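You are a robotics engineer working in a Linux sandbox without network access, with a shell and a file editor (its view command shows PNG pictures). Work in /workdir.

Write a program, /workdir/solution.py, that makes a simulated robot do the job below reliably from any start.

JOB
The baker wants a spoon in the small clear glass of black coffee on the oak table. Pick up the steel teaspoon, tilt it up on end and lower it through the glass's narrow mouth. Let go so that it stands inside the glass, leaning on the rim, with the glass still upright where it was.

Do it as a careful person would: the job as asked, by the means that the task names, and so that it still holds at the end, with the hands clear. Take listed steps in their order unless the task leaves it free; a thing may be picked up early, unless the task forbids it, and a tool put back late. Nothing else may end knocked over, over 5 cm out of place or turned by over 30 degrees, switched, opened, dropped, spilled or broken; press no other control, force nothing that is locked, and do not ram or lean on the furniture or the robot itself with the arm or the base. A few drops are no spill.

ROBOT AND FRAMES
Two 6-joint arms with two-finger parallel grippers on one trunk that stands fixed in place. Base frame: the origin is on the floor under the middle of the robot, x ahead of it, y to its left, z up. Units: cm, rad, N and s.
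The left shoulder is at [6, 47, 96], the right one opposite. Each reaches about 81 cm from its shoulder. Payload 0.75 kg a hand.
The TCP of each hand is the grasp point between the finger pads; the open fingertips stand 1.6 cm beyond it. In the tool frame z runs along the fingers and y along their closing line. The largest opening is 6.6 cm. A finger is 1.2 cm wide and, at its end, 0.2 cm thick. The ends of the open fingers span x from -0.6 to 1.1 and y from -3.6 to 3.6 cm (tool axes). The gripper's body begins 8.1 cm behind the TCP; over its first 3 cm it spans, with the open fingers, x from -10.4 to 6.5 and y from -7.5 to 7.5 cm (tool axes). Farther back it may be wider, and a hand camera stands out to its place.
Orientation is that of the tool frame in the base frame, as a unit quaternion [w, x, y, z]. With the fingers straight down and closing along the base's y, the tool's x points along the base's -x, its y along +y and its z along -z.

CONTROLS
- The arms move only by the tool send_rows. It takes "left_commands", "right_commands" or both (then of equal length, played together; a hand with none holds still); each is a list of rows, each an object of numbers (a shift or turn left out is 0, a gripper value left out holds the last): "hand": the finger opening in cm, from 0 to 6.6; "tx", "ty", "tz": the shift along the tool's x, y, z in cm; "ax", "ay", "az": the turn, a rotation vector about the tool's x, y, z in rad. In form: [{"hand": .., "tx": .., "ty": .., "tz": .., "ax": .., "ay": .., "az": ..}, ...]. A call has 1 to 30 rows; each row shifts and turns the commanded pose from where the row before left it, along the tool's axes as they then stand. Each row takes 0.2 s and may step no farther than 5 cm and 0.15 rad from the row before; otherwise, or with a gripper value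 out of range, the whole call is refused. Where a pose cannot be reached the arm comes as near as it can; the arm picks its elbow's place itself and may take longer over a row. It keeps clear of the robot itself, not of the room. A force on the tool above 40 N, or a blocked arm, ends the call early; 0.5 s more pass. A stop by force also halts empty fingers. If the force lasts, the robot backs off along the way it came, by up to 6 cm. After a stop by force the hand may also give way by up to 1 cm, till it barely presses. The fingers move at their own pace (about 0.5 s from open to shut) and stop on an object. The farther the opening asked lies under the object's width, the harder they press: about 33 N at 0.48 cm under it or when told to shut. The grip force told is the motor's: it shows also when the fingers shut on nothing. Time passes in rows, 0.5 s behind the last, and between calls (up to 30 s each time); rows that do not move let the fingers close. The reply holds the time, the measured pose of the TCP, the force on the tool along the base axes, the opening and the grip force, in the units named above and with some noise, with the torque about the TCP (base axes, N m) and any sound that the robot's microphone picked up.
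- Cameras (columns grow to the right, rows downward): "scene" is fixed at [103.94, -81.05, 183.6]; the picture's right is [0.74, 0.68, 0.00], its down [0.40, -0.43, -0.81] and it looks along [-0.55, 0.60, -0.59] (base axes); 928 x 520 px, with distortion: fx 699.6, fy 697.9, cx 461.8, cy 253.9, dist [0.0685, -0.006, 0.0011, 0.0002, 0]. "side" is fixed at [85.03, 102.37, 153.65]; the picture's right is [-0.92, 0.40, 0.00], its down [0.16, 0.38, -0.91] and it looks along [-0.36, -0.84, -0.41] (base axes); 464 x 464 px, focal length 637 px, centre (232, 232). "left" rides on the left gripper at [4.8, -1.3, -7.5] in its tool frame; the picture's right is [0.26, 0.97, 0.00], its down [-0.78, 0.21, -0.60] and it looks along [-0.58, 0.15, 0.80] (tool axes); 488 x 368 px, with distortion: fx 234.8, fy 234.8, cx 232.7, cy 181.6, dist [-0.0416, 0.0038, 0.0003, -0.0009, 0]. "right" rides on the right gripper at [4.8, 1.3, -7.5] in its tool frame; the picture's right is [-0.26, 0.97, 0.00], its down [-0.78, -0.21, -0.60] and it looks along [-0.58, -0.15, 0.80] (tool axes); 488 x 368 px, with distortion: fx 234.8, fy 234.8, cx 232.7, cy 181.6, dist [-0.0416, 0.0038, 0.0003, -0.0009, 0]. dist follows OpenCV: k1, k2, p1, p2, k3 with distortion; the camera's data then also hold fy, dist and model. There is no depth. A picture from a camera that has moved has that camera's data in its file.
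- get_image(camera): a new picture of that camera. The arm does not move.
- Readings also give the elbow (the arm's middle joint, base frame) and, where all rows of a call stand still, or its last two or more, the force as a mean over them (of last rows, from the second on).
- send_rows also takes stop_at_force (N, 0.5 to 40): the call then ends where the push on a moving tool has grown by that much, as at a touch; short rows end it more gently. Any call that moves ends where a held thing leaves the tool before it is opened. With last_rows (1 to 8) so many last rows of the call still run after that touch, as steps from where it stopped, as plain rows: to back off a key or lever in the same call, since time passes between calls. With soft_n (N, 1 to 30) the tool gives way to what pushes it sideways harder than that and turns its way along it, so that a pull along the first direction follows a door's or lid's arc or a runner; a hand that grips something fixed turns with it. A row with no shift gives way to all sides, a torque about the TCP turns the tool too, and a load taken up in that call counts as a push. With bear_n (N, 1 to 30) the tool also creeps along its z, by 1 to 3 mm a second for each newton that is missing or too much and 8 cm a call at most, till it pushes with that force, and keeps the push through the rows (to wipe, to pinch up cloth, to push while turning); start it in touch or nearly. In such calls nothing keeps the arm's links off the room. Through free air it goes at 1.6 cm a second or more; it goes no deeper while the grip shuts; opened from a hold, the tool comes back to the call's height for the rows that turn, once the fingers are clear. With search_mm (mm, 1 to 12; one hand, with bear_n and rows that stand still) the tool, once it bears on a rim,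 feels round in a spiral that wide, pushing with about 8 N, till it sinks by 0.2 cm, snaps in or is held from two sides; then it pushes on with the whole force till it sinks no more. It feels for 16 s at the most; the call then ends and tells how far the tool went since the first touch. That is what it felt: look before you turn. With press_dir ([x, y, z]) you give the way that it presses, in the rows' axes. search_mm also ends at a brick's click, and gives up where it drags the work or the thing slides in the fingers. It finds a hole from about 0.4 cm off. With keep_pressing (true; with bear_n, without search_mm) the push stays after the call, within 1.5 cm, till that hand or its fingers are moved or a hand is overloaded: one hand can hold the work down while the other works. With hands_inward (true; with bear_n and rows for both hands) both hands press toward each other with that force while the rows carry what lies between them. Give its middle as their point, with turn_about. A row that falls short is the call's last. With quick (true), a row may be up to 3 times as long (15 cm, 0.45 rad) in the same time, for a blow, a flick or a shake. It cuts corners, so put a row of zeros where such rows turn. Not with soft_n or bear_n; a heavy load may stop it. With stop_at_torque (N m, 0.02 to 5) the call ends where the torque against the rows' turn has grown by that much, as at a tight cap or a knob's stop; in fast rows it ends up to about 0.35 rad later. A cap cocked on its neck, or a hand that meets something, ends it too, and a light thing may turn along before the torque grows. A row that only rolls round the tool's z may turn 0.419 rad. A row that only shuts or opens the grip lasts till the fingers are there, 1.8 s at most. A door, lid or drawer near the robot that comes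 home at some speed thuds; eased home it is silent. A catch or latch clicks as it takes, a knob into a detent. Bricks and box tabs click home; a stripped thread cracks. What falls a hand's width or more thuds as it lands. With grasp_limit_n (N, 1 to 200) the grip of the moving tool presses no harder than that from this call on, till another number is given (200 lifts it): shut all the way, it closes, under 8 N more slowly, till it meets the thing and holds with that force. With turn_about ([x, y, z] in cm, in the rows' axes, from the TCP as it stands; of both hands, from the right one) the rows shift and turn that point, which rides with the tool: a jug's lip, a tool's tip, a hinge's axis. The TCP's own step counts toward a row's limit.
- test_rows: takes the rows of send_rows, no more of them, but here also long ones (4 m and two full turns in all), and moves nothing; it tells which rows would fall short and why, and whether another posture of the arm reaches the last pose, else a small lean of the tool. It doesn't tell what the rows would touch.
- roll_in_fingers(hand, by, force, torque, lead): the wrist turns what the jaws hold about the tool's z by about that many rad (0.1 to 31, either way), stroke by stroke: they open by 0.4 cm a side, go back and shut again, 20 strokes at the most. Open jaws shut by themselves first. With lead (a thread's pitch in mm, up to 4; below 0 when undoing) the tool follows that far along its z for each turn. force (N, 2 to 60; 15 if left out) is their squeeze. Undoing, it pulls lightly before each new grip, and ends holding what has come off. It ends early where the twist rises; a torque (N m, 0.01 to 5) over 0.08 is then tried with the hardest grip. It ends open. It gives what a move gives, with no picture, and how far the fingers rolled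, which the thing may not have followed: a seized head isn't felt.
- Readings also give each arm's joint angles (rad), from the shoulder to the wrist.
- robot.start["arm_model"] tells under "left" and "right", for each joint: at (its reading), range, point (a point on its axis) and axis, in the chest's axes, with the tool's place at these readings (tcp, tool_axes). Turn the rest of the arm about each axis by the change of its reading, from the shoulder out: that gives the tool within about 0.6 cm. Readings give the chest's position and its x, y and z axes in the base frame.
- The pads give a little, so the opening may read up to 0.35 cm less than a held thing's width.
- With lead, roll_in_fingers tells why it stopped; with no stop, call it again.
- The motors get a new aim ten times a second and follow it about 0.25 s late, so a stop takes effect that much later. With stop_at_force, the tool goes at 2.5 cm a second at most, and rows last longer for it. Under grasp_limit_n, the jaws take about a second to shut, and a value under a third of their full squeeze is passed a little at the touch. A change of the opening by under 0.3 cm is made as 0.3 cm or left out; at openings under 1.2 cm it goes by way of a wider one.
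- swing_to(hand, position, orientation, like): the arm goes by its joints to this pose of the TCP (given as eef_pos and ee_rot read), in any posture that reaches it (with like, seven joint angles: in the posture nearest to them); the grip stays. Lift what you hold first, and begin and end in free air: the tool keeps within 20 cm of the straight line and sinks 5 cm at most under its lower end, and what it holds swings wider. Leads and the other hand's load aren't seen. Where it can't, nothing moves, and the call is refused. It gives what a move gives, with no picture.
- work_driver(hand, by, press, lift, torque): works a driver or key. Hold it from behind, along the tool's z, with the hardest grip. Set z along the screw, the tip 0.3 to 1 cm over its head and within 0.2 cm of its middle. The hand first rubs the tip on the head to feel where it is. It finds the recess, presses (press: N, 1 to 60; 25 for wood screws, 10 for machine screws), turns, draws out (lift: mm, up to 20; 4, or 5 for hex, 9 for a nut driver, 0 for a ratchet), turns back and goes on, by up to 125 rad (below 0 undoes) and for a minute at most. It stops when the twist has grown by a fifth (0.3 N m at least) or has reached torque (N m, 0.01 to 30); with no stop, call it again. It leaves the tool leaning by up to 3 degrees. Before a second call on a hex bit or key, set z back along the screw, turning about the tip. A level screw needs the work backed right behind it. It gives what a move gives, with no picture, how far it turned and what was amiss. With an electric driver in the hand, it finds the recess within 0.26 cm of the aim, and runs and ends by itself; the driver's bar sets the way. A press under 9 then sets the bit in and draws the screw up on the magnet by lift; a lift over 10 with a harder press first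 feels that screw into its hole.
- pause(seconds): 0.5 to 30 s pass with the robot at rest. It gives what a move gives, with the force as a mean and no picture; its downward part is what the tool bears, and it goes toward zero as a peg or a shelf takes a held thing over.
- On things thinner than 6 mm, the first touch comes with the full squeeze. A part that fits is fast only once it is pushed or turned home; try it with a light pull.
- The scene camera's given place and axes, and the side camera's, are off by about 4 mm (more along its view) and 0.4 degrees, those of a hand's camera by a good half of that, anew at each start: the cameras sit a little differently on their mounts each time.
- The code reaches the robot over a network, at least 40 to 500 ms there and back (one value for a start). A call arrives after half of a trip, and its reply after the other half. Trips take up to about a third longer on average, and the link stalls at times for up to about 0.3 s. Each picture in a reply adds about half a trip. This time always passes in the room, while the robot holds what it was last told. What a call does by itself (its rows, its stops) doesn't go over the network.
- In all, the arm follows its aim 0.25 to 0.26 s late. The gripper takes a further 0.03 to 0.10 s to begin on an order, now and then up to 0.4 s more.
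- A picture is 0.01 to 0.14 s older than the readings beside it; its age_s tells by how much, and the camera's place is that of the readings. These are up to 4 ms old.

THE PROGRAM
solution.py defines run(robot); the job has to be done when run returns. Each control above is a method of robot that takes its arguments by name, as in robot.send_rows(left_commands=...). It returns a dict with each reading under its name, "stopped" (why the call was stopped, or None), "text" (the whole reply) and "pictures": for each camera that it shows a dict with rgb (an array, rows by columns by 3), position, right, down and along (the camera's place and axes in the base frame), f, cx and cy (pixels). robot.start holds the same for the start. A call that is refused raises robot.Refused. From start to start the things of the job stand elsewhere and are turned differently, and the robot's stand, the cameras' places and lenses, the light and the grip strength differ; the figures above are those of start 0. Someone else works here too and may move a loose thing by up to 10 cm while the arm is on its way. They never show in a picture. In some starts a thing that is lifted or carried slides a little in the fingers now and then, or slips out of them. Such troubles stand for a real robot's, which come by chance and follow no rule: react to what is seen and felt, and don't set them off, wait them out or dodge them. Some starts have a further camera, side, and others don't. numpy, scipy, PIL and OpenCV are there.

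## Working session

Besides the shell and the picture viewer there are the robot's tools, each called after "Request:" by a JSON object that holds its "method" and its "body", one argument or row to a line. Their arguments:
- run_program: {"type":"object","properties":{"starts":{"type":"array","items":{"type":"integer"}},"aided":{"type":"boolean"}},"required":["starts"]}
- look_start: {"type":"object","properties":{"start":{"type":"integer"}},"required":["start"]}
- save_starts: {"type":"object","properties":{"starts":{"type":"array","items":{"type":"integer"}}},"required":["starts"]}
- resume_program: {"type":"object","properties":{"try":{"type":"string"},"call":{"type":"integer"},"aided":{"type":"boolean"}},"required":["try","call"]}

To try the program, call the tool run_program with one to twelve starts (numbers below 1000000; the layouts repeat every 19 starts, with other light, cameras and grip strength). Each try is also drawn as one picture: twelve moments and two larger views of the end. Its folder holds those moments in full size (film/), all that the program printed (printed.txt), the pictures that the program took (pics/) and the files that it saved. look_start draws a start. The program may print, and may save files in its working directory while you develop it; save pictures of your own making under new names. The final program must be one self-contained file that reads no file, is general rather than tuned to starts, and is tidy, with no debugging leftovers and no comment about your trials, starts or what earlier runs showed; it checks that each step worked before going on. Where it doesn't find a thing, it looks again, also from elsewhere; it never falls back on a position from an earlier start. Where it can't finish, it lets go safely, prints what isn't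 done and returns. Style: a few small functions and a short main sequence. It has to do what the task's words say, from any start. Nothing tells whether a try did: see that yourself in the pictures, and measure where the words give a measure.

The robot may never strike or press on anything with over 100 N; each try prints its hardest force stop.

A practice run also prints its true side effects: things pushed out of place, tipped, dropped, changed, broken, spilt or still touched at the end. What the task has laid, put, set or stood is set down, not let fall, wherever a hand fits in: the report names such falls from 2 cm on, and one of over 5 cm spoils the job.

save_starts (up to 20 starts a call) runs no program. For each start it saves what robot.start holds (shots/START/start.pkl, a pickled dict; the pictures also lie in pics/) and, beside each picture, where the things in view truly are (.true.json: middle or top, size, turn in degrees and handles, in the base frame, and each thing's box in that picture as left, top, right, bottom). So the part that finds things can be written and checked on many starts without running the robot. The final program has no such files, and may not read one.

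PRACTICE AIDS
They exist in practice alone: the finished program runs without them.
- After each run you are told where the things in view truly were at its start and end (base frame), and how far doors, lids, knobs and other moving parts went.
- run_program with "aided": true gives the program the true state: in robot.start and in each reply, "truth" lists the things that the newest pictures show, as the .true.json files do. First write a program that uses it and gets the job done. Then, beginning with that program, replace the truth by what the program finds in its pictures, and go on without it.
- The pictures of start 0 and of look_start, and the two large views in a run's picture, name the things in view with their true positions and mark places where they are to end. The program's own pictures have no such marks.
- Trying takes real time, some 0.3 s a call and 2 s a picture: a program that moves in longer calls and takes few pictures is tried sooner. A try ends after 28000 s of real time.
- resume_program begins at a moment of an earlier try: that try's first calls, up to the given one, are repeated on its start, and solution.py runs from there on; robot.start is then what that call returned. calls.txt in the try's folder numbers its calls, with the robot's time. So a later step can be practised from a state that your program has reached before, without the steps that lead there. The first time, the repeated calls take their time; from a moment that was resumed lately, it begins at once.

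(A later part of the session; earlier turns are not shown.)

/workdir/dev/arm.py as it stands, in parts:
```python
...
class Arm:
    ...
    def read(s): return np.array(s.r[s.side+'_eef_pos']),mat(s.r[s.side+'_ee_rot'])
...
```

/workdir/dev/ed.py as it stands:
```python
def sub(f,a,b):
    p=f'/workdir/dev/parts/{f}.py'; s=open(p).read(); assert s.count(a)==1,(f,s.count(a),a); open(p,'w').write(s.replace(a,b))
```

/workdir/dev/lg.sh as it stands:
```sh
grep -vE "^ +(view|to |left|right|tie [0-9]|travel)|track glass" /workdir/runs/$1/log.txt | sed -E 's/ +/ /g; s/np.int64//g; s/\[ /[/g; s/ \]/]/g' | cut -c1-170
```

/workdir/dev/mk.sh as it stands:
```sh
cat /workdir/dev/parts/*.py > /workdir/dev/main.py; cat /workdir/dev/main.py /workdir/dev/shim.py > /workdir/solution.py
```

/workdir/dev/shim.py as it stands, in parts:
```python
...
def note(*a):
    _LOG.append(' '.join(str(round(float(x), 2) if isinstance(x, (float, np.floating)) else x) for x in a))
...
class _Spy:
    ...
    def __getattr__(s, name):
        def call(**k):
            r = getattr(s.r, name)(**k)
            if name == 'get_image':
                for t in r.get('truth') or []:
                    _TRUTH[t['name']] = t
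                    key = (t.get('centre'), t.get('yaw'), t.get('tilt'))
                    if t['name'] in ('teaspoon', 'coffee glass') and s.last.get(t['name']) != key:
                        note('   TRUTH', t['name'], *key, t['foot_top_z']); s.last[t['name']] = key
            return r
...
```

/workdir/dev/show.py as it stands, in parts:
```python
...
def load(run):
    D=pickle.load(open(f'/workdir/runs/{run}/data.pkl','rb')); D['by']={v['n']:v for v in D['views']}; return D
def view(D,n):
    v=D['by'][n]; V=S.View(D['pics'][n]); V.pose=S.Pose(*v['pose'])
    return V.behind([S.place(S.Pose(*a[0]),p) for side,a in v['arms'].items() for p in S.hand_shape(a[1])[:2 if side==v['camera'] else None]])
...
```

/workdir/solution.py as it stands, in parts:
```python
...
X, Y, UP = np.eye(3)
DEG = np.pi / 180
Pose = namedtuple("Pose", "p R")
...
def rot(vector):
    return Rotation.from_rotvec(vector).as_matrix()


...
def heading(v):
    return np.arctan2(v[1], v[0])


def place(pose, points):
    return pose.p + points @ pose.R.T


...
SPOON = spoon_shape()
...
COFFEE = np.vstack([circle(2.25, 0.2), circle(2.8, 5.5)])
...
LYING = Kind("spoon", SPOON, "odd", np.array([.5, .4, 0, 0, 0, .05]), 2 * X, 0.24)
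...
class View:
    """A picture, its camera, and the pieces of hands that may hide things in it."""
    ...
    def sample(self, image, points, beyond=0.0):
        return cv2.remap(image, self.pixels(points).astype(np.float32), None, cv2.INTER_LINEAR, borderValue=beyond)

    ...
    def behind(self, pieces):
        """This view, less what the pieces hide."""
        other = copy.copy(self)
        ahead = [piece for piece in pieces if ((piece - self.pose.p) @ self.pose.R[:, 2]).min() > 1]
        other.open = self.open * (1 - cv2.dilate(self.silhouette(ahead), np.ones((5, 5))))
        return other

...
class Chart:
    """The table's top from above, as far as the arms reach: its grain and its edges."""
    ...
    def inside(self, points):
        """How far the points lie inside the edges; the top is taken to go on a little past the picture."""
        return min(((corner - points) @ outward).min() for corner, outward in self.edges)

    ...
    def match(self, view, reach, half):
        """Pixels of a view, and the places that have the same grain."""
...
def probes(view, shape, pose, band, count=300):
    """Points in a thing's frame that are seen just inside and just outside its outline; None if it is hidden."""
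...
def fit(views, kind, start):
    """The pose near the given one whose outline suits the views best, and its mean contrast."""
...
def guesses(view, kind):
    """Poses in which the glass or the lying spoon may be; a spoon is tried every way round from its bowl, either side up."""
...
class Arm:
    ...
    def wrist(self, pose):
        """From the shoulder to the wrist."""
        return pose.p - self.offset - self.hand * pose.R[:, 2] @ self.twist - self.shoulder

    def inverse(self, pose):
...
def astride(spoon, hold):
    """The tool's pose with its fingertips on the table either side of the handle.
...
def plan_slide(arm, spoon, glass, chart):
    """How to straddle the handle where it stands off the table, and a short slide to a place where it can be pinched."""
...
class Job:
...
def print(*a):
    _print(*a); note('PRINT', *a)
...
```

```bash
cd /workdir; cat /tmp/g.txt; sh dev/lg.sh 013_start23 | head -40; grep -B8 "Setback: the left" runs/013_start23/log.txt | grep -v view | sed -E 's/ +/ /g' | cut -c1-150; sh dev/lg.sh 013_start8 | head -50
```

```text
0 left [63.4 13.6] 57 g [56.85 -7.92] gap 12.5 dist 67 watch True other can False 316.8s
1 left [57.7 18.1] 70 g [54.92 -8.33] gap 16.5 dist 60 watch True other can False 296.0s
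 TRUTH teaspoon [59.3, 17.2, 90.7] 23.0 0 [90.0, 91.4]
 TRUTH coffee glass [56.9, -4.9, 94.3] -86.0 0 [90.0, 98.5]
find glass [56.91 -4.76 90.] 0.0 1.0 0.46 9
find spoon [59.27 17.15 90.] 23.61 1.0 0.39 24
straddle [-2.8 22. 0. 0. 1.]
 track spoon [0.02 -0.06 0.] [0. 0. -0.03] 0.49
 TRUTH teaspoon [64.6, 14.6, 90.7] 17.0 18 [89.6, 91.9]
 track spoon [-0.5 0.31 0.] [0. 0. 2.69] 0.02
PRINT Setback: the spoon is not where it was.
find glass [56.9 -4.74 90.] 0.0 1.0 0.47 7
find spoon [64.49 14.65 90.] 15.92 1.0 0.36 22
slide to [62.38 14.68 91.5] [0.97 -4.9 33.22]
straddle [1. 25. -15. 0. -1.]
 track spoon [-0.06 0.08 0.] [0. 0. -0.51] 0.29
 track spoon [0.05 0.02 0.] [0. 0. -1.08] 0.31
down [0.22 -0.17 0.43] [-0.61 0.24 -0.27]
PRINT Setback: the left arm was stopped: stopped in row 4 (left hand): the force on the tool passed its limit at 40 N (the readings are from after the stop); the commande
PRINT Setback: the left arm was stopped: stopped in row 5 (left hand): the force on the tool passed its limit at 40 N (the readings are from after the stop); the commande
 TRUTH teaspoon [63.3, 15.1, 90.7] -8.0 18 [89.6, 91.9]
find glass [56.9 -4.76 90.] 0.0 1.0 0.48 10
find spoon [63.16 15.22 90.] -9.41 1.0 0.31 20
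straddle [-2.8 22. 0. 0. 1.]
 track spoon [-0.26 -0. 0.] [0. 0. -0.08] 0.32
 track spoon [0.47 -0.07 0.] [0. 0. 0.21] 0.31
down [0.08 -0. 0.08] [0.07 -0.84 -0.2]
pinched 0.65
 TRUTH teaspoon [63.0, 15.3, 104.5] -6.0 16 [102.3, 106.8]
 TRUTH teaspoon [63.0, 15.3, 104.7] -6.0 16 [102.4, 106.9]
find glass [56.9 -4.76 90.] 0.0 1.0 0.48 6
 TRUTH teaspoon [63.0, 15.3, 104.8] -6.0 16 [102.5, 107.0]
 TRUTH teaspoon [55.7, -3.6, 115.3] -66.0 97 [108.2, 122.4]
 TRUTH teaspoon [56.7, -4.4, 109.2] -159.0 99 [102.1, 116.2]
load 0.64 grip by [0.22 0.33 0.11] tip by [-0.82 0.23 0.16] [85.14 3.19 7.65]
 TRUTH teaspoon [57.1, -4.7, 109.1] -127.0 93 [102.0, 116.1]
 TRUTH teaspoon [57.0, -4.7, 109.1] -126.0 93 [102.0, 116.1]
load 0.63 grip by [-0.03 -0.02 -0.13] tip by [-0.97 -0.02 -0.2] [84.84 2.52 7.25]
 TRUTH teaspoon [56.9, -4.8, 107.4] -131.0 93 [100.3, 114.4]
load 0.65 grip by [0.02 -0.03 0.16] tip by [-1.07 -0.08 0.09] [83.19 3.09 7.95]
 TRUTH teaspoon [57.2, -5.1, 106.9] 143.0 93 [99.8, 114.0]
load 0.64 grip by [-0.14 -0.04 -0.33] tip by [-1.17 -0.2 -0.35] [85.64 2.53 7.94]
 left 53.9 [64.28 15.07 92.03] 2.01 [-27.6, 16.9, 1.5] 
 left 55.5 [64.49 14.86 92.01] 2.01 [13.1, -9.8, 13.3] 
down [ 0.22 -0.17 0.43] [-0.61 0.24 -0.27]
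 left 56.7 [64.55 14.89 91.83] 0.68 [16.3, -12.5, 14.3] 
 left 58.9 [62.84 15.23 91.74] 0.65 [-6.5, 6.8, 3.2] 
 left 60.3 [62.83 15.21 91.75] 2.04 [-7.5, 5.0, -2.2] 
 to [ 62.58 15.37 103.54]
 left 61.6 [62.36 14.92 94.18] 2.04 [-8.9, 4.0, 1.2] stopped in row 4 (left hand): the force on the tool passed its limit at 40 N (the readings are fr
PRINT Setback: the left arm was stopped: stopped in row 4 (left hand): the force on the tool passed its limit at 40 N (the readings are from after the
 to [ 62.01 15.14 103.53]
 left 63.1 [62.1 15.07 95.54] 2.04 [-28.7, 18.6, -7.0] stopped in row 5 (left hand): the force on the tool passed its limit at 40 N (the readings are 
PRINT Setback: the left arm was stopped: stopped in row 5 (left hand): the force on the tool passed its limit at 40 N (the readings are from after the
 TRUTH teaspoon [57.6, 12.7, 90.7] 134.0 0 [90.0, 91.4]
 TRUTH coffee glass [44.9, 0.5, 94.3] 106.0 0 [90.0, 98.5]
find glass [43.8 1.02 90.] 0.0 1.0 0.51 5
find spoon [56.63 13.33 90.] 133.99 1.0 0.46 22
slide to [57.41 13.1 91.91] [11.86 -13.52 150.69]
straddle [1. -15. 0. 0. 1.]
 track spoon [-0. 0. 0.] [0. 0. -0.15] 0.38
 TRUTH teaspoon [56.6, 7.5, 90.7] 136.0 13 [89.7, 91.8]
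 track spoon [0.06 0.14 0.] [0. 0. -0.66] 0.01
PRINT Setback: the spoon is not where it was.
find glass [43.74 1. 90.] 0.0 1.0 0.54 13
find spoon [55.67 8.08 90.] 137.61 1.0 0.33 20
slide to [53.92 7.32 91.91] [6.45 1.27 -146.64]
straddle [1. -25. 15. 0. 1.]
 track spoon [-0.31 0.32 0.] [0. 0. -0.9] 0.28
 track spoon [0.06 -0.12 0.] [0. 0. -0.] 0.31
down [0.11 -0.01 0.45] [-0.1 0.38 -0.24]
 TRUTH teaspoon [56.8, 8.1, 90.7] 148.0 13 [89.7, 91.8]
find glass [43.73 1. 90.] 0.0 1.0 0.54 14
find spoon [27.35 15.93 90.] 38.72 1.0 0.38 26
straddle [-2.8 12. 0. 0. 1.]
 track spoon [-0.78 0.44 0.] [0. 0. 5.1] 0.24
PRINT Setback: the spoon is not where it was.
find glass [43.74 1.01 90.] 0.0 1.0 0.54 11
find spoon [55.35 9.04 91.47] 150.01 -1.0 0.34 20
slide to [53.54 12.17 91.59] [-25.2 8.29 -147.91]
straddle [-2.8 -30. 5. 0. -1.]
 track spoon [0. 0. 0.] [0. 0. 0.] 0.0
PRINT Setback: the spoon is not where it was.
find glass [43.73 1.01 90.] 0.0 1.0 0.53 14
find spoon [55.74 8.82 90.] 149.25 1.0 0.33 24
slide to [55.69 8.91 91.5] [3.48 8.99 -150.08]
straddle [1. -20. 5. 0. -1.]
 track spoon [0.05 0.01 0.] [0. 0. -0.08] 0.46
 track spoon [0.04 -0.15 0.] [0. 0. -1.03] 0.43
down [-0.04 -0.01 0.09] [0.08 -0.01 -0.21]
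 TRUTH teaspoon [56.4, 8.5, 90.7] -66.0 13 [89.7, 91.8]
find glass [43.73 1.01 90.] 0.0 1.0 0.53 14
find spoon [55.36 9.15 90.] -63.8 1.0 0.36 26
straddle [-2.8 17. 0. 0. 1.]
 track spoon [-0.08 0.08 0.] [0. 0. -0.89] 0.35
 track spoon [0.12 -0.08 0.] [0. 0. 0.44] 0.33
down [0.16 -0.15 0.15] [-0.02 -0.49 -0.03]
pinched 0.6
 TRUTH teaspoon [55.9, 8.6, 103.0] -74.0 80 [100.6, 105.3]
 TRUTH teaspoon [55.9, 8.5, 103.0] -74.0 80 [100.7, 105.3]
find glass [43.73 1. 90.] 0.0 1.0 0.53 15
 TRUTH teaspoon [45.4, 2.1, 115.9] 97.0 96 [108.8, 122.9]
 TRUTH teaspoon [45.4, 2.0, 115.9] 96.0 96 [108.8, 122.9]
 TRUTH teaspoon [45.8, 0.4, 108.6] 108.0 100 [101.5, 115.7]
```

```bash
cd /workdir; pkill -f t15.py; grep -n -B7 -A12 "find spoon \[27" runs/013_start8/log.txt | sed -E 's/ +/ /g' | cut -c1-130;  grep -A7 "down \[ 0.11" runs/013_start8/log.txt | cut -c1-100
```

```text
102-find glass [43.73 1. 90. ] 0.0 1.0 0.54 14
103- travel left [ 0.6 0.35 0. 1.03 0.12 1.47 -0.03]
104- left 88.1 [ 47.31 14.73 107.94] 6.58 [15.7, -10.1, 4.0] 
105- left 90.1 [ 45.72 16.39 108.8 ] 6.58 [13.2, -8.2, 1.7] 
106- tie 557 0.17 [-0.22 0.82 0.19] [ 0.32 -0.01 0.87]
107- view left 25
108- view scene 26
109:find spoon [27.35 15.93 90. ] 38.72 1.0 0.38 26
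110-straddle [-2.8 12. 0. 0. 1. ]
111- travel left [ 1.18 0.16 0. 1.46 -0.19 1.56 1.89]
112- left 97.3 [ 23.43 12.24 104.31] 6.58 [7.0, -15.8, 2.4] 
113- view scene 27
114- tie 1144 0.15 [ 0.03 0.02 -0.05] [-0.05 0.06 0.01]
115- view right 28
116- track glass [0.01 0.02 0. ] [0. 0. 0.] 0.54
117- tie 628 0.18 [-0.21 -0.29 0.73] [-0.86 0.04 0.02]
118- view left 29
119- track spoon [-0.78 0.44 0. ] [0. 0. 5.1] 0.24
120-PRINT Setback: the spoon is not where it was.
121- tie 1143 0.15 [-0. 0. -0.01] [ 0.01 -0. -0. ]
down [ 0.11 -0.01  0.45] [-0.1   0.38 -0.24]
      left 72.5 [54.31  9.94 91.94] 0.79 [-6.6, 4.5, 7.0] 
      left 74.0 [54.42  9.92 91.87] 0.7 [15.6, -5.3, 14.7] 
      left 75.0 [54.1   9.44 92.09] 1.92 [13.6, -8.5, 13.9] 
      to [ 53.79   9.63 103.93]
      left 76.7 [ 53.66   9.84 102.01] 1.99 [2.4, -1.5, -9.0] 
      to [ 53.79   9.63 103.93]
      left 77.7 [ 53.84   9.85 103.85] 1.99 [3.6, -2.4, -5.7] 
```

```bash
cd /workdir; python dev/show.py 2 1.5 013_start8 25 26 29 22;  sed -n 70,96p runs/013_start8/log.txt | sed -E 's/ +/ /g' | cut -c1-130; cat runs/013_start8/calls.txt | sed -n 36,48p
```

```text
 track spoon [-0.31 0.32 0. ] [ 0. 0. -0.9] 0.28
 left 62.5 [ 52.68 14.76 104.07] 4.01 [-13.4, 6.9, -3.9] 
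 to [53.62 11.42 95.08]
 left 64.0 [53.49 11.24 95.1 ] 4.01 [-6.8, 5.7, 1.9] 
 view scene 20
 tie 814 0.15 [ 0.01 0.01 -0.03] [ 0. 0.01 -0.02]
 view right 21
 track glass [0.01 0.01 0. ] [0. 0. 0.] 0.54
 tie 223 0.18 [-0.07 -0.13 -0.07] [-0.31 -0.14 -0.35]
 view left 22
 track spoon [ 0.06 -0.12 0. ] [ 0. 0. -0.] 0.31
 left 66.8 [53.47 11. 94.8 ] 1.99 [-18.6, 11.7, -3.2] 
 to [54.1 9.99 92.58]
 left 68.0 [54.26 10.03 92.89] 1.99 [-18.4, 11.6, -0.2] 
 to [54.1 9.99 92.58]
 left 68.9 [54.14 9.91 92.51] 1.99 [-6.2, 3.8, 0.0] 
 to [54.1 9.99 91.88]
 left 69.9 [54.16 9.93 92.05] 1.99 [4.2, -1.4, 9.0] 
 left 71.5 [54.21 9.98 92.03] 1.94 [8.7, -2.7, 14.0] 
down [ 0.11 -0.01 0.45] [-0.1 0.38 -0.24]
 left 72.5 [54.31 9.94 91.94] 0.79 [-6.6, 4.5, 7.0] 
 left 74.0 [54.42 9.92 91.87] 0.7 [15.6, -5.3, 14.7] 
 left 75.0 [54.1 9.44 92.09] 1.92 [13.6, -8.5, 13.9] 
 to [ 53.79 9.63 103.93]
 left 76.7 [ 53.66 9.84 102.01] 1.99 [2.4, -1.5, -9.0] 
 to [ 53.79 9.63 103.93]
 left 77.7 [ 53.84 9.85 103.85] 1.99 [3.6, -2.4, -5.7] 
36 64.2 s get_image
37 65.3 s get_image
38 66.8 s send_rows
39 68.0 s send_rows
40 68.9 s send_rows
41 69.9 s send_rows
42 71.5 s send_rows
43 72.5 s send_rows
44 74.0 s send_rows
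45 75.0 s send_rows
46 76.7 s send_rows
47 77.7 s send_rows
48 78.9 s send_rows
```

View /tmp/a.png

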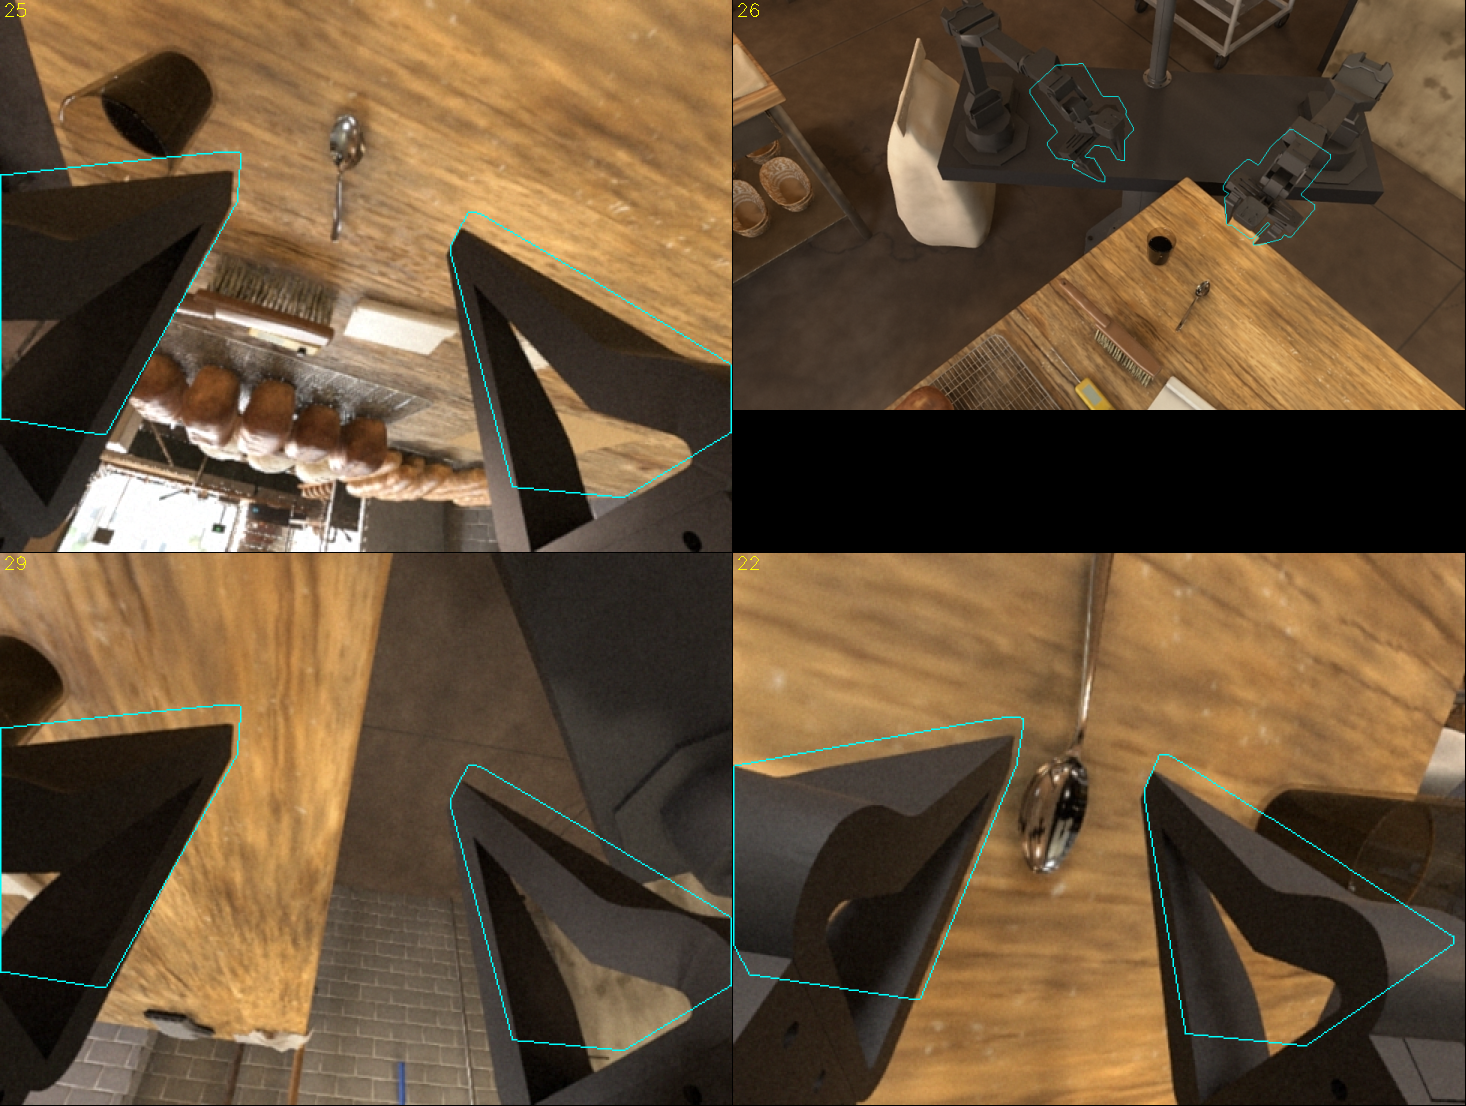

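```bash
cd /workdir; python - <<'EOF'
p='dev/shim.py'; s=open(p).read()
s=s.replace("""            if name == 'get_image':
""","""            if name == 'send_rows':
                extra = [l for l in r['text'].split('\\n') if not l.startswith(('time_s', 'left_', 'right_', 'chest', 'truth'))]
                n = len(k.get('left_commands') or k.get('right_commands'))
                if 'bear_n' in k or not extra[0].startswith(('ran', 'done', 'ok')): note('      TEXT', n, ' | '.join(extra)[:400])
            if name == 'get_image':
""")
open(p,'w').write(s)
EOF
sh dev/mk.sh
```

```text
(no output)
```

Request:
{"method": "run_program", "body": {
  "starts": [8],
  "aided": true
}}

```text
start 8: the program ran to its end; ended at 137 s after 87 calls; force stops 0; side effects: none; picture: runs/014_start8/film.png
truly, at the start (base frame, cm): teaspoon middle [57.6, 12.7, 90.7], turned 134.0 degrees; coffee glass middle [44.9, 0.5, 94.3], turned 106.0 degrees
truly, at the end (base frame, cm): teaspoon middle [44.7, -1.0, 96.4], turned 91.0 degrees; coffee glass middle [44.9, 0.5, 94.3], turned 106.0 degrees
truly, parts that move: probe thermometer button slides from 0 (shut) to 4 (open) mm: -0 at the start, -0 to -0 on the way, -0 at the end
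The spoon stands in the glass.
```

```bash
cd /workdir; grep TEXT runs/014_start8/log.txt | sort | uniq -c | sort -rn | head -12 | cut -c1-420; cat > /tmp/t.py <<'EOF'
import pickle,sys,json,time,types,numpy as np,cv2
sys.path[:0]=['/workdir','/workdir/dev']
from solution import *
import show
st=pickle.load(open(f'shots/8/start.pkl','rb'))
J=Job(types.SimpleNamespace(start=st)); arm=J.arm; glass=np.array([43.74,1,90])
D=show.load('013_start8'); v=D['by'][22]; cam=View(D['pics'][22]).pose; c2=Pose(*v['pose'])
spoon=Pose(np.array([55.67,8.08,90]),rot(137.61*DEG*UP))
D13=D['by'][13]
arm.offset=np.array([-1,.5,0.]); 
hold,path=plan_slide(arm,spoon,glass,J.chart); print(hold)
for p in [astride(spoon,hold)]+path: print(p.p,arm.inverse(p),arm.upper+arm.fore-np.linalg.norm(arm.wrist(p)))
EOF
python /tmp/t.py
```

```text
      7       TEXT 2 left joints allow a turn about the tool's z of: [3.665, -2.443]
      3       TEXT 2 left joints allow a turn about the tool's z of: [5.934, 0.0]
      3       TEXT 1 left joints allow a turn about the tool's z of: [5.934, 0.0]
      3       TEXT 1 left joints allow a turn about the tool's z of: [3.665, -2.443]
      2       TEXT 5 left joints allow a turn about the tool's z of: [5.934, 0.0]
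      2       TEXT 13 left joints allow a turn about the tool's z of: [2.967, -2.967]
      2       TEXT 1 left joints allow a turn about the tool's z of: [3.491, -2.618]
      1       TEXT 7 left joints allow a turn about the tool's z of: [5.934, 0.0]
      1       TEXT 7 left joints allow a turn about the tool's z of: [4.712, -1.222]
      1       TEXT 7 left joints allow a turn about the tool's z of: [3.665, -2.443]
      1       TEXT 6 left joints allow a turn about the tool's z of: [3.665, -2.443]
      1       TEXT 6 left joints allow a turn about the tool's z of: [3.491, -2.618]
Hold(along=1.0, lean=np.float64(-25.0), tilt=np.float64(10.0), skew=np.float64(0.0), side=1)
[54.24  9.67 91.56] [0.58 0.73 0.   1.   0.26 1.01 2.93] 4.880464297444192
[53.59  9.1  91.64] [ 0.6   0.73  0.    1.    0.24  1.02 -2.89] 4.773013584730073
[53.22  8.45 91.68] [ 0.62  0.75  0.    0.96  0.22  1.06 -2.43] 4.326377283960689
[53.13  7.85 91.74] [ 0.63  0.78  0.    0.9   0.22  1.11 -1.98] 3.668013066754696
[53.29  7.42 91.89] [ 0.63  0.81  0.    0.82  0.23  1.16 -1.55] 2.9599624086960574
[53.58  7.22 91.95] [ 0.62  0.85  0.    0.76  0.24  1.2  -1.12] 2.42043633553282
[53.91  7.31 91.91] [ 0.61  0.86  0.    0.74  0.27  1.22 -0.71] 2.1924712558522756
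```

```bash
cd /workdir; python - <<'EOF'
p='dev/shim.py'; s=open(p).read()
a=s.index("            if name == 'send_rows':"); b=s.index("            if name == 'get_image':")
s=s[:a]+"""            if name == 'send_rows':
                extra = [l for l in r['text'].split('\\n') if not l.startswith(('time_s', 'left_', 'right_', 'chest', 'truth', 'left joints', 'right joints'))]
                if extra: note('      TEXT', ' | '.join(extra)[:400])
"""+s[b:]
open(p,'w').write(s)
EOF
cat > dev/t16.py <<'EOF'
import sys,types,pickle,os,glob,re; sys.path[:0]=['/workdir','/workdir/dev']
from solution import *
import show
def events(first):
    for run in sorted(os.path.basename(p) for p in glob.glob('/workdir/runs/0*') if os.path.exists(p+'/data.pkl') and int(os.path.basename(p)[:3])>=first):
        L=open(f'/workdir/runs/{run}/log.txt').read().split('\n'); ns=[]; D=None; k=0
        for l in L:
            m=re.match(r' +view (\w+) (\d+)',l)
            if m: ns.append(int(m[2]))
            if l.startswith('find spoon') and k<4:
                D=D or show.load(run); k+=1
                yield run,D,ns[-2:]
def two_sided(views,pose):
    out=[]
    for v in views:
        if sides:=probes(v,SPOON,pose,0.4):
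            i,o=(v.sample(v.odd,place(pose,s)[None])[0] for s in sides)
            out.append([i.mean(),o[sides[1][:,1]>0].mean(),o[sides[1][:,1]<0].mean()])
    return np.array(out)
if __name__=='__main__':
  R=[]
  for run,D,ns in list(events(9))[int(sys.argv[1])::2]:
    rec=D['by'][ns[-1]]; g=rec['glass']; T=rec['truth']
    V=[show.view(D,n).behind([g+COFFEE]) for n in ns]; chart=Chart(View(D['pics'][0]))
    true=np.r_[np.array(T['teaspoon']['centre'][:2])+g[:2]-T['coffee glass']['centre'][:2],90]
    sh=np.array([[6,47,96],[6,-47,96]])
    for st in [p for v in V for p in guesses(v,LYING) if chart.inside(p.p)>-10 and np.linalg.norm(p.p-sh,axis=1).min()<82]:
        p,sc=fit(V,LYING,st)
        if sc>0.12:
            dy=abs((heading(p.R[:,0])/DEG-T['teaspoon']['yaw']+180)%360-180)
            R.append(dict(run=run,ns=ns,p=p.p,up=p.R[2,2],tilt=T['teaspoon']['tilt'],d=np.linalg.norm((p.p-true)[:2]),dy=dy,sc=sc,two=two_sided(V,p),inside=chart.inside(p.p)))
  pickle.dump(R,open(f'/tmp/R{sys.argv[1]}.pkl','wb'))
EOF
sh dev/mk.sh; (OMP_NUM_THREADS=1 python dev/t16.py 0 & OMP_NUM_THREADS=1 python dev/t16.py 1; wait); cat > /tmp/t.py <<'EOF'
import pickle,numpy as np,itertools
np.set_printoptions(precision=2,suppress=True,linewidth=200)
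R=pickle.load(open('/tmp/R0.pkl','rb'))+pickle.load(open('/tmp/R1.pkl','rb'))
for r in R: t=r['two']; r['s2']=np.mean(t[:,0]-t[:,1:].max(1)) if len(t) else 0
ev={}
for r in R: ev.setdefault((r['run'],r['ns'][0]),[]).append(r)
for key in('sc','s2'):
    T=[max([r[key] for r in e if r['d']<1.5 and r['dy']<15],default=0) for e in ev.values()]
    F=[max([r[key] for r in e if r['d']>4],default=0) for e in ev.values()]
    print(key,len(T),'true',np.sort(T)[:14],'false',np.sort(F)[-14:],'margin',np.sort(np.array(T)-F)[:8])
for r in sorted([r for r in R if r['d']>4],key=lambda r:-r['s2'])[:12]: print(r['run'],r['ns'],r['p'],'%.2f %.2f in %.1f'%(r['sc'],r['s2'],r['inside']),r['two'].ravel())
print('inside of true',np.sort([r['inside'] for r in R if r['d']<1.5])[:10])
EOF
python /tmp/t.py
```

```text
sc 82 true [0.   0.26 0.26 0.26 0.29 0.29 0.3  0.31 0.31 0.32 0.33 0.33 0.33 0.34] false [0.26 0.26 0.27 0.27 0.27 0.29 0.29 0.29 0.29 0.31 0.31 0.33 0.36 0.38] margin [-0.17 -0.05  0.    0.    0.03  0.04  0.06  0.06]
s2 82 true [0.   0.16 0.16 0.18 0.19 0.2  0.2  0.2  0.21 0.23 0.24 0.24 0.24 0.25] false [0.16 0.16 0.16 0.16 0.16 0.17 0.17 0.17 0.17 0.17 0.18 0.19 0.21 0.26] margin [-0.11 -0.01  0.08  0.08  0.12  0.12  0.13  0.14]
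010_start18 [5, 6] [ 80.56 -14.8   90.  ] 0.28 0.26 in -2.2 [0.77 0.52 0.44]
010_start18 [5, 6] [ 80.4  -14.94  91.49] 0.29 0.22 in -2.2 [0.85 0.6  0.63]
013_start21 [35, 36] [ 78.24 -14.35  91.53] 0.26 0.21 in -10.2 [0.48 0.27 0.16]
010_start18 [5, 6] [ 73.18 -22.24  90.  ] 0.24 0.20 in -3.0 [0.59 0.39 0.31]
010_start0 [15, 16] [74.72 -8.81 90.  ] 0.23 0.19 in 8.7 [0.89 0.38 0.53 0.15 0.04 0.12]
013_start25 [15, 16] [73.9  -8.73 90.  ] 0.19 0.18 in 10.8 [0.7  0.22 0.35 0.12 0.11 0.07]
013_start8 [5, 6] [ 72.42 -21.24  90.  ] 0.19 0.17 in -0.2 [0.77 0.48 0.48 0.13 0.07 0.07]
014_start8 [5, 6] [ 72.42 -21.24  90.  ] 0.19 0.17 in -0.2 [0.77 0.48 0.48 0.13 0.07 0.07]
009_start9 [5, 6] [55.87 18.12 90.  ] 0.29 0.17 in 8.1 [0.72 0.33 0.44 0.35 0.29 0.07]
009_start8 [5, 6] [ 72.72 -20.66  90.  ] 0.19 0.17 in -0.2 [0.81 0.51 0.45 0.12 0.06 0.08]
010_start2 [35, 36] [62.43 23.49 91.52] 0.24 0.17 in 17.3 [0.46 0.21 0.21 0.23 0.15 0.02]
013_start21 [25, 26] [56.13 19.59 91.45] 0.17 0.16 in 16.0 [0.25 0.1  0.12 0.39 0.19 0.18]
inside of true [3.94 4.2  4.21 4.21 4.27 4.28 4.89 4.89 4.9  5.48]
```

```bash
cd /workdir; cat >> /tmp/t.py <<'EOF'
print()
for k,e in ev.items():
    t=[r for r in e if r['d']<1.5 and r['dy']<15]
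    if not t: print('NONE',k,[(r['p'],round(r['d'],1),round(r['dy']),round(float(r['sc']),2),r['tilt']) for r in sorted(e,key=lambda r:-r['sc'])[:3]]); continue
    r=max(t,key=lambda r:r['s2'])
    if r['s2']<.245: print(k,r['tilt'],'%.0f %.2f %.2f'%(r['up'],r['sc'],r['s2']),r['two'].ravel())
for a,b in ((1,0),(1,.5),(1,1),(.5,1),(.75,.75),(1.3,0)):
    for r in R: t=r['two']; r['x']=np.mean(t[:,0]-a*t[:,1:].max(1)-b*t[:,1:].min(1)) if len(t) else -1
    T=[max([r['x'] for r in e if r['d']<1.5 and r['dy']<15],default=0) for e in ev.values()]
    F=[max([r['x'] for r in e if r['d']>4],default=-1) for e in ev.values()]
    print(a,b,'true',np.sort(T)[:8],'false',np.sort(F)[-6:],'margin',np.sort(np.array(T)-F)[:6])
EOF
python /tmp/t.py | tail -24
```

```text
009_start8 [5, 6] [ 72.72 -20.66  90.  ] 0.19 0.17 in -0.2 [0.81 0.51 0.45 0.12 0.06 0.08]
010_start2 [35, 36] [62.43 23.49 91.52] 0.24 0.17 in 17.3 [0.46 0.21 0.21 0.23 0.15 0.02]
013_start21 [25, 26] [56.13 19.59 91.45] 0.17 0.16 in 16.0 [0.25 0.1  0.12 0.39 0.19 0.18]
inside of true [3.94 4.2  4.21 4.21 4.27 4.28 4.89 4.89 4.9  5.48]

('009_start14', 15) 18 1 0.28 0.21 [0.48 0.1  0.2  0.36 0.23 0.04]
('009_start8', 15) 13 1 0.26 0.23 [0.41 0.13 0.15 0.4  0.11 0.21]
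NONE ('010_start17', 15) [(array([74.11, 56.5 , 91.44]), np.float64(37.8), 5, 0.17, 18), (array([65.15, 28.55, 91.5 ]), np.float64(9.4), 160, 0.17, 18), (array([74.59, 56.37, 90.  ]), np.float64(37.8), 4, 0.17, 18)]
('010_start8', 15) 13 1 0.26 0.18 [0.61 0.4  0.21 0.44 0.09 0.29]
('013_start1', 15) 18 1 0.34 0.24 [0.46 0.37 0.06 0.73 0.2  0.34]
('013_start12', 35) 13 -1 0.18 0.16 [0.55 0.36 0.28 0.41 0.29 0.24]
('013_start17', 25) 18 1 0.28 0.16 [0.39 0.36 0.05 0.69 0.23 0.4 ]
('013_start2', 35) 18 1 0.35 0.19 [0.4  0.29 0.06 0.7  0.14 0.43]
('013_start20', 15) 18 1 0.31 0.20 [0.5  0.32 0.05 0.57 0.22 0.36]
('010_start10', 15) 18 1 0.34 0.24 [0.61 0.54 0.08 0.77 0.3  0.36]
('010_start18', 15) 13 1 0.35 0.24 [0.67 0.38 0.17 0.41 0.03 0.22]
('010_start2', 25) 13 1 0.31 0.20 [0.58 0.33 0.12 0.41 0.08 0.27]
('013_start17', 15) 18 1 0.25 0.20 [0.41 0.3  0.06 0.47 0.2  0.2 ]
1 0 true [0.   0.16 0.16 0.18 0.19 0.2  0.2  0.2 ] false [0.17 0.17 0.18 0.19 0.21 0.26] margin [-0.11 -0.01  0.08  0.08  0.12  0.12]
1 0.5 true [0.   0.05 0.09 0.1  0.13 0.13 0.14 0.15] false [0.11 0.11 0.11 0.12 0.12 0.13] margin [-0.04  0.02  0.05  0.07  0.13  0.16]
1 1 true [-0.05  0.    0.01  0.02  0.03  0.05  0.06  0.06] false [0.07 0.07 0.08 0.1  0.1  0.11] margin [-0.05 -0.04  0.01  0.06  0.13  0.13]
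0.5 1 true [0.   0.16 0.19 0.2  0.2  0.2  0.21 0.23] false [0.19 0.19 0.21 0.21 0.22 0.25] margin [-0.1   0.04  0.05  0.06  0.06  0.11]
0.75 0.75 true [0.   0.11 0.15 0.15 0.16 0.18 0.18 0.18] false [0.12 0.12 0.13 0.14 0.15 0.16] margin [-0.07  0.07  0.1   0.11  0.15  0.15]
1.3 0 true [0.   0.04 0.06 0.08 0.08 0.1  0.11 0.11] false [0.11 0.11 0.11 0.11 0.12 0.13] margin [-0.04 -0.02  0.02  0.05  0.07  0.11]
```

```bash
cd /workdir; cat > /tmp/e.py <<'EOF'
import sys; sys.path.insert(0,'dev')
from ed import sub
sub('1_shapes','np.array([.5, .4, 0, 0, 0, .05]), 2 * X, 0.24)','np.array([.5, .4, 0, .25, 0, .05]), 2 * X + 0.9 * UP, 0.24)')
EOF
python /tmp/e.py; sh dev/mk.sh; (OMP_NUM_THREADS=1 python dev/t16.py 0 & OMP_NUM_THREADS=1 python dev/t16.py 1; wait); python /tmp/t.py
```

```text
sc 82 true [0.   0.25 0.28 0.28 0.29 0.33 0.34 0.34 0.35 0.35 0.35 0.35 0.35 0.35] false [0.3  0.31 0.31 0.31 0.32 0.33 0.33 0.33 0.33 0.33 0.34 0.37 0.38 0.4 ] margin [-0.2  -0.04 -0.02 -0.    0.04  0.05  0.06  0.07]
s2 82 true [0.   0.16 0.21 0.22 0.22 0.22 0.24 0.24 0.24 0.26 0.26 0.26 0.26 0.27] false [0.19 0.19 0.19 0.19 0.2  0.2  0.2  0.22 0.22 0.22 0.23 0.23 0.31 0.37] margin [-0.18 -0.01  0.02  0.04  0.05  0.08  0.08  0.09]
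009_start3 [5, 6] [67.8  20.92 90.87] 0.37 0.37 in 12.5 [0.45 0.05 0.08]
013_start21 [25, 26] [ 78.02 -13.64  90.1 ] 0.33 0.31 in -9.7 [0.6  0.3  0.25]
013_start21 [25, 26] [ 78.36 -14.44  91.49] 0.32 0.24 in -10.4 [0.55 0.31 0.22]
013_start22 [5, 6] [65.23 19.02 90.46] 0.23 0.23 in 17.5 [0.56 0.18 0.22 0.26 0.12 0.13]
010_start18 [5, 6] [ 80.44 -14.81  90.01] 0.29 0.23 in -2.1 [0.83 0.6  0.45]
010_start18 [5, 6] [ 79.7  -15.6   91.53] 0.26 0.23 in -2.2 [0.82 0.6  0.57]
013_start8 [5, 6] [77.85 -7.6  91.41] 0.27 0.22 in 0.5 [0.52 0.29 0.22]
014_start8 [5, 6] [77.85 -7.6  91.41] 0.27 0.22 in 0.5 [0.52 0.29 0.22]
010_start18 [5, 6] [ 73.15 -22.18  90.  ] 0.25 0.22 in -3.0 [0.6  0.32 0.38]
013_start21 [35, 36] [ 78.32 -14.47  91.45] 0.33 0.22 in -10.3 [0.59 0.37 0.19]
013_start23 [5, 6] [ 79.94 -20.06  91.49] 0.24 0.20 in -1.2 [0.55 0.36 0.22 0.27 0.01 0.04]
013_start21 [5, 6] [ 78.07 -13.65  90.05] 0.22 0.20 in -9.7 [0.83 0.7  0.71 0.53 0.27 0.24]
inside of true [4.08 4.1  4.42 4.48 4.5  4.51 4.52 4.61 4.82 4.86]

('009_start14', 15) 18 1 0.29 0.21 [0.48 0.07 0.21 0.39 0.25 0.06]
('009_start8', 15) 13 1 0.25 0.22 [0.43 0.14 0.18 0.42 0.13 0.24]
NONE ('010_start17', 15) [(array([65.05, 28.51, 90.2 ]), np.float64(9.3), 159, 0.2, 18), (array([64.98, 28.55, 91.5 ]), np.float64(9.3), 159, 0.17, 18), (array([74.4 , 56.47, 90.02]), np.float64(37.9), 5, 0.16, 18)]
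('010_start8', 15) 13 1 0.27 0.16 [0.59 0.38 0.13 0.43 0.12 0.32]
('013_start12', 35) 13 1 0.36 0.24 [0.62 0.1  0.46 0.65 0.3  0.33]
('013_start17', 25) 18 1 0.34 0.22 [0.47 0.35 0.07 0.64 0.09 0.33]
('013_start2', 35) 18 1 0.39 0.24 [0.43 0.31 0.06 0.7  0.06 0.34]
('010_start13', 15) 13 1 0.33 0.24 [0.66 0.13 0.41 0.51 0.28 0.19]
('013_start17', 15) 18 1 0.28 0.22 [0.49 0.34 0.1  0.49 0.19 0.18]
1 0 true [0.   0.16 0.21 0.22 0.22 0.22 0.24 0.24] false [0.22 0.22 0.23 0.23 0.31 0.37] margin [-0.18 -0.01  0.02  0.04  0.05  0.08]
1 0.5 true [0.   0.1  0.14 0.15 0.15 0.16 0.18 0.18] false [0.15 0.15 0.16 0.17 0.18 0.34] margin [-0.1  -0.04  0.03  0.04  0.04  0.09]
1 1 true [0.   0.04 0.04 0.08 0.08 0.08 0.1  0.11] false [0.11 0.11 0.12 0.13 0.16 0.32] margin [-0.06 -0.05 -0.02 -0.02  0.    0.05]
0.5 1 true [0.   0.19 0.21 0.22 0.24 0.25 0.26 0.28] false [0.21 0.21 0.27 0.27 0.3  0.36] margin [-0.11 -0.01  0.02  0.03  0.03  0.05]
0.75 0.75 true [0.   0.16 0.17 0.19 0.19 0.21 0.22 0.24] false [0.17 0.17 0.17 0.17 0.19 0.35] margin [-0.11 -0.    0.07  0.08  0.08  0.12]
1.3 0 true [0.   0.06 0.12 0.12 0.14 0.14 0.14 0.14] false [0.14 0.15 0.18 0.18 0.22 0.34] margin [-0.12 -0.06 -0.01  0.01  0.01  0.02]
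```

```bash
cd /workdir; ls; wc -l dev/parts/*.py; cat dev/mk.sh; cat dev/ed.py; cat dev/shim.py
```

```text
dev
pics
runs
shots
solution.py
start0
  133 dev/parts/1_shapes.py
  232 dev/parts/2_seeing.py
  129 dev/parts/3_moving.py
  101 dev/parts/4_planning.py
  227 dev/parts/5_job.py
  822 total
cat /workdir/dev/parts/*.py > /workdir/dev/main.py; cat /workdir/dev/main.py /workdir/dev/shim.py > /workdir/solution.py
def sub(f,a,b):
    p=f'/workdir/dev/parts/{f}.py'; s=open(p).read(); assert s.count(a)==1,(f,s.count(a),a); open(p,'w').write(s.replace(a,b))


# ---- development shim
import pickle as _pickle
np.set_printoptions(precision=2, suppress=True, linewidth=200)
_STATES = []; _TRUTH = {}; _LOG = []; _VIEWS = []
def note(*a):
    _LOG.append(' '.join(str(round(float(x), 2) if isinstance(x, (float, np.floating)) else x) for x in a))
_print = print
def print(*a):
    _print(*a); note('PRINT', *a)
def note_view(job, camera, view):
    _VIEWS.append(dict(camera=camera, n=view.number, pose=tuple(view.pose), truth=dict(_TRUTH), glass=job.glass,
                       arms={a.side: (tuple(a.pose), a.gap, a.load and tuple(a.load)) for a in (job.arm, job.watcher)}))
    note('   view', camera, view.number)
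def note_state(job, views, was, spoon):
    _STATES.append(dict(views=[v.number for v in views], backdrops=[[v.number for v in b] for b in job.backdrops], was=was and tuple(was), spoon=spoon and tuple(spoon),
                        tool=tuple(job.arm.pose), gap=job.arm.gap, glass=job.glass, truth=dict(_TRUTH)))
class _Spy:
    def __init__(s, robot): s.r = robot; s.start = robot.start; s.Refused = robot.Refused; s.last = {}
    def __getattr__(s, name):
        def call(**k):
            r = getattr(s.r, name)(**k)
            if name == 'send_rows':
                extra = [l for l in r['text'].split('\n') if not l.startswith(('time_s', 'left_', 'right_', 'chest', 'truth', 'left joints', 'right joints'))]
                if extra: note('      TEXT', ' | '.join(extra)[:400])
            if name == 'get_image':
                for t in r.get('truth') or []:
                    _TRUTH[t['name']] = t
                    key = (t.get('centre'), t.get('yaw'), t.get('tilt'))
                    if t['name'] in ('teaspoon', 'coffee glass') and s.last.get(t['name']) != key:
                        note('   TRUTH', t['name'], *key, t['foot_top_z']); s.last[t['name']] = key
            return r
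        return call
_run, _init, _PICS = run, View.__init__, []
def _view_init(self, picture):
    _init(self, picture); self.number = len(_PICS); _PICS.append(picture)
View.__init__ = _view_init
def run(robot):
    try:
        _run(_Spy(robot))
    finally:
        _pickle.dump(dict(pics=_PICS, views=_VIEWS, states=_STATES), open('data.pkl', 'wb'))
        open('log.txt', 'w').write('\n'.join(_LOG))
```

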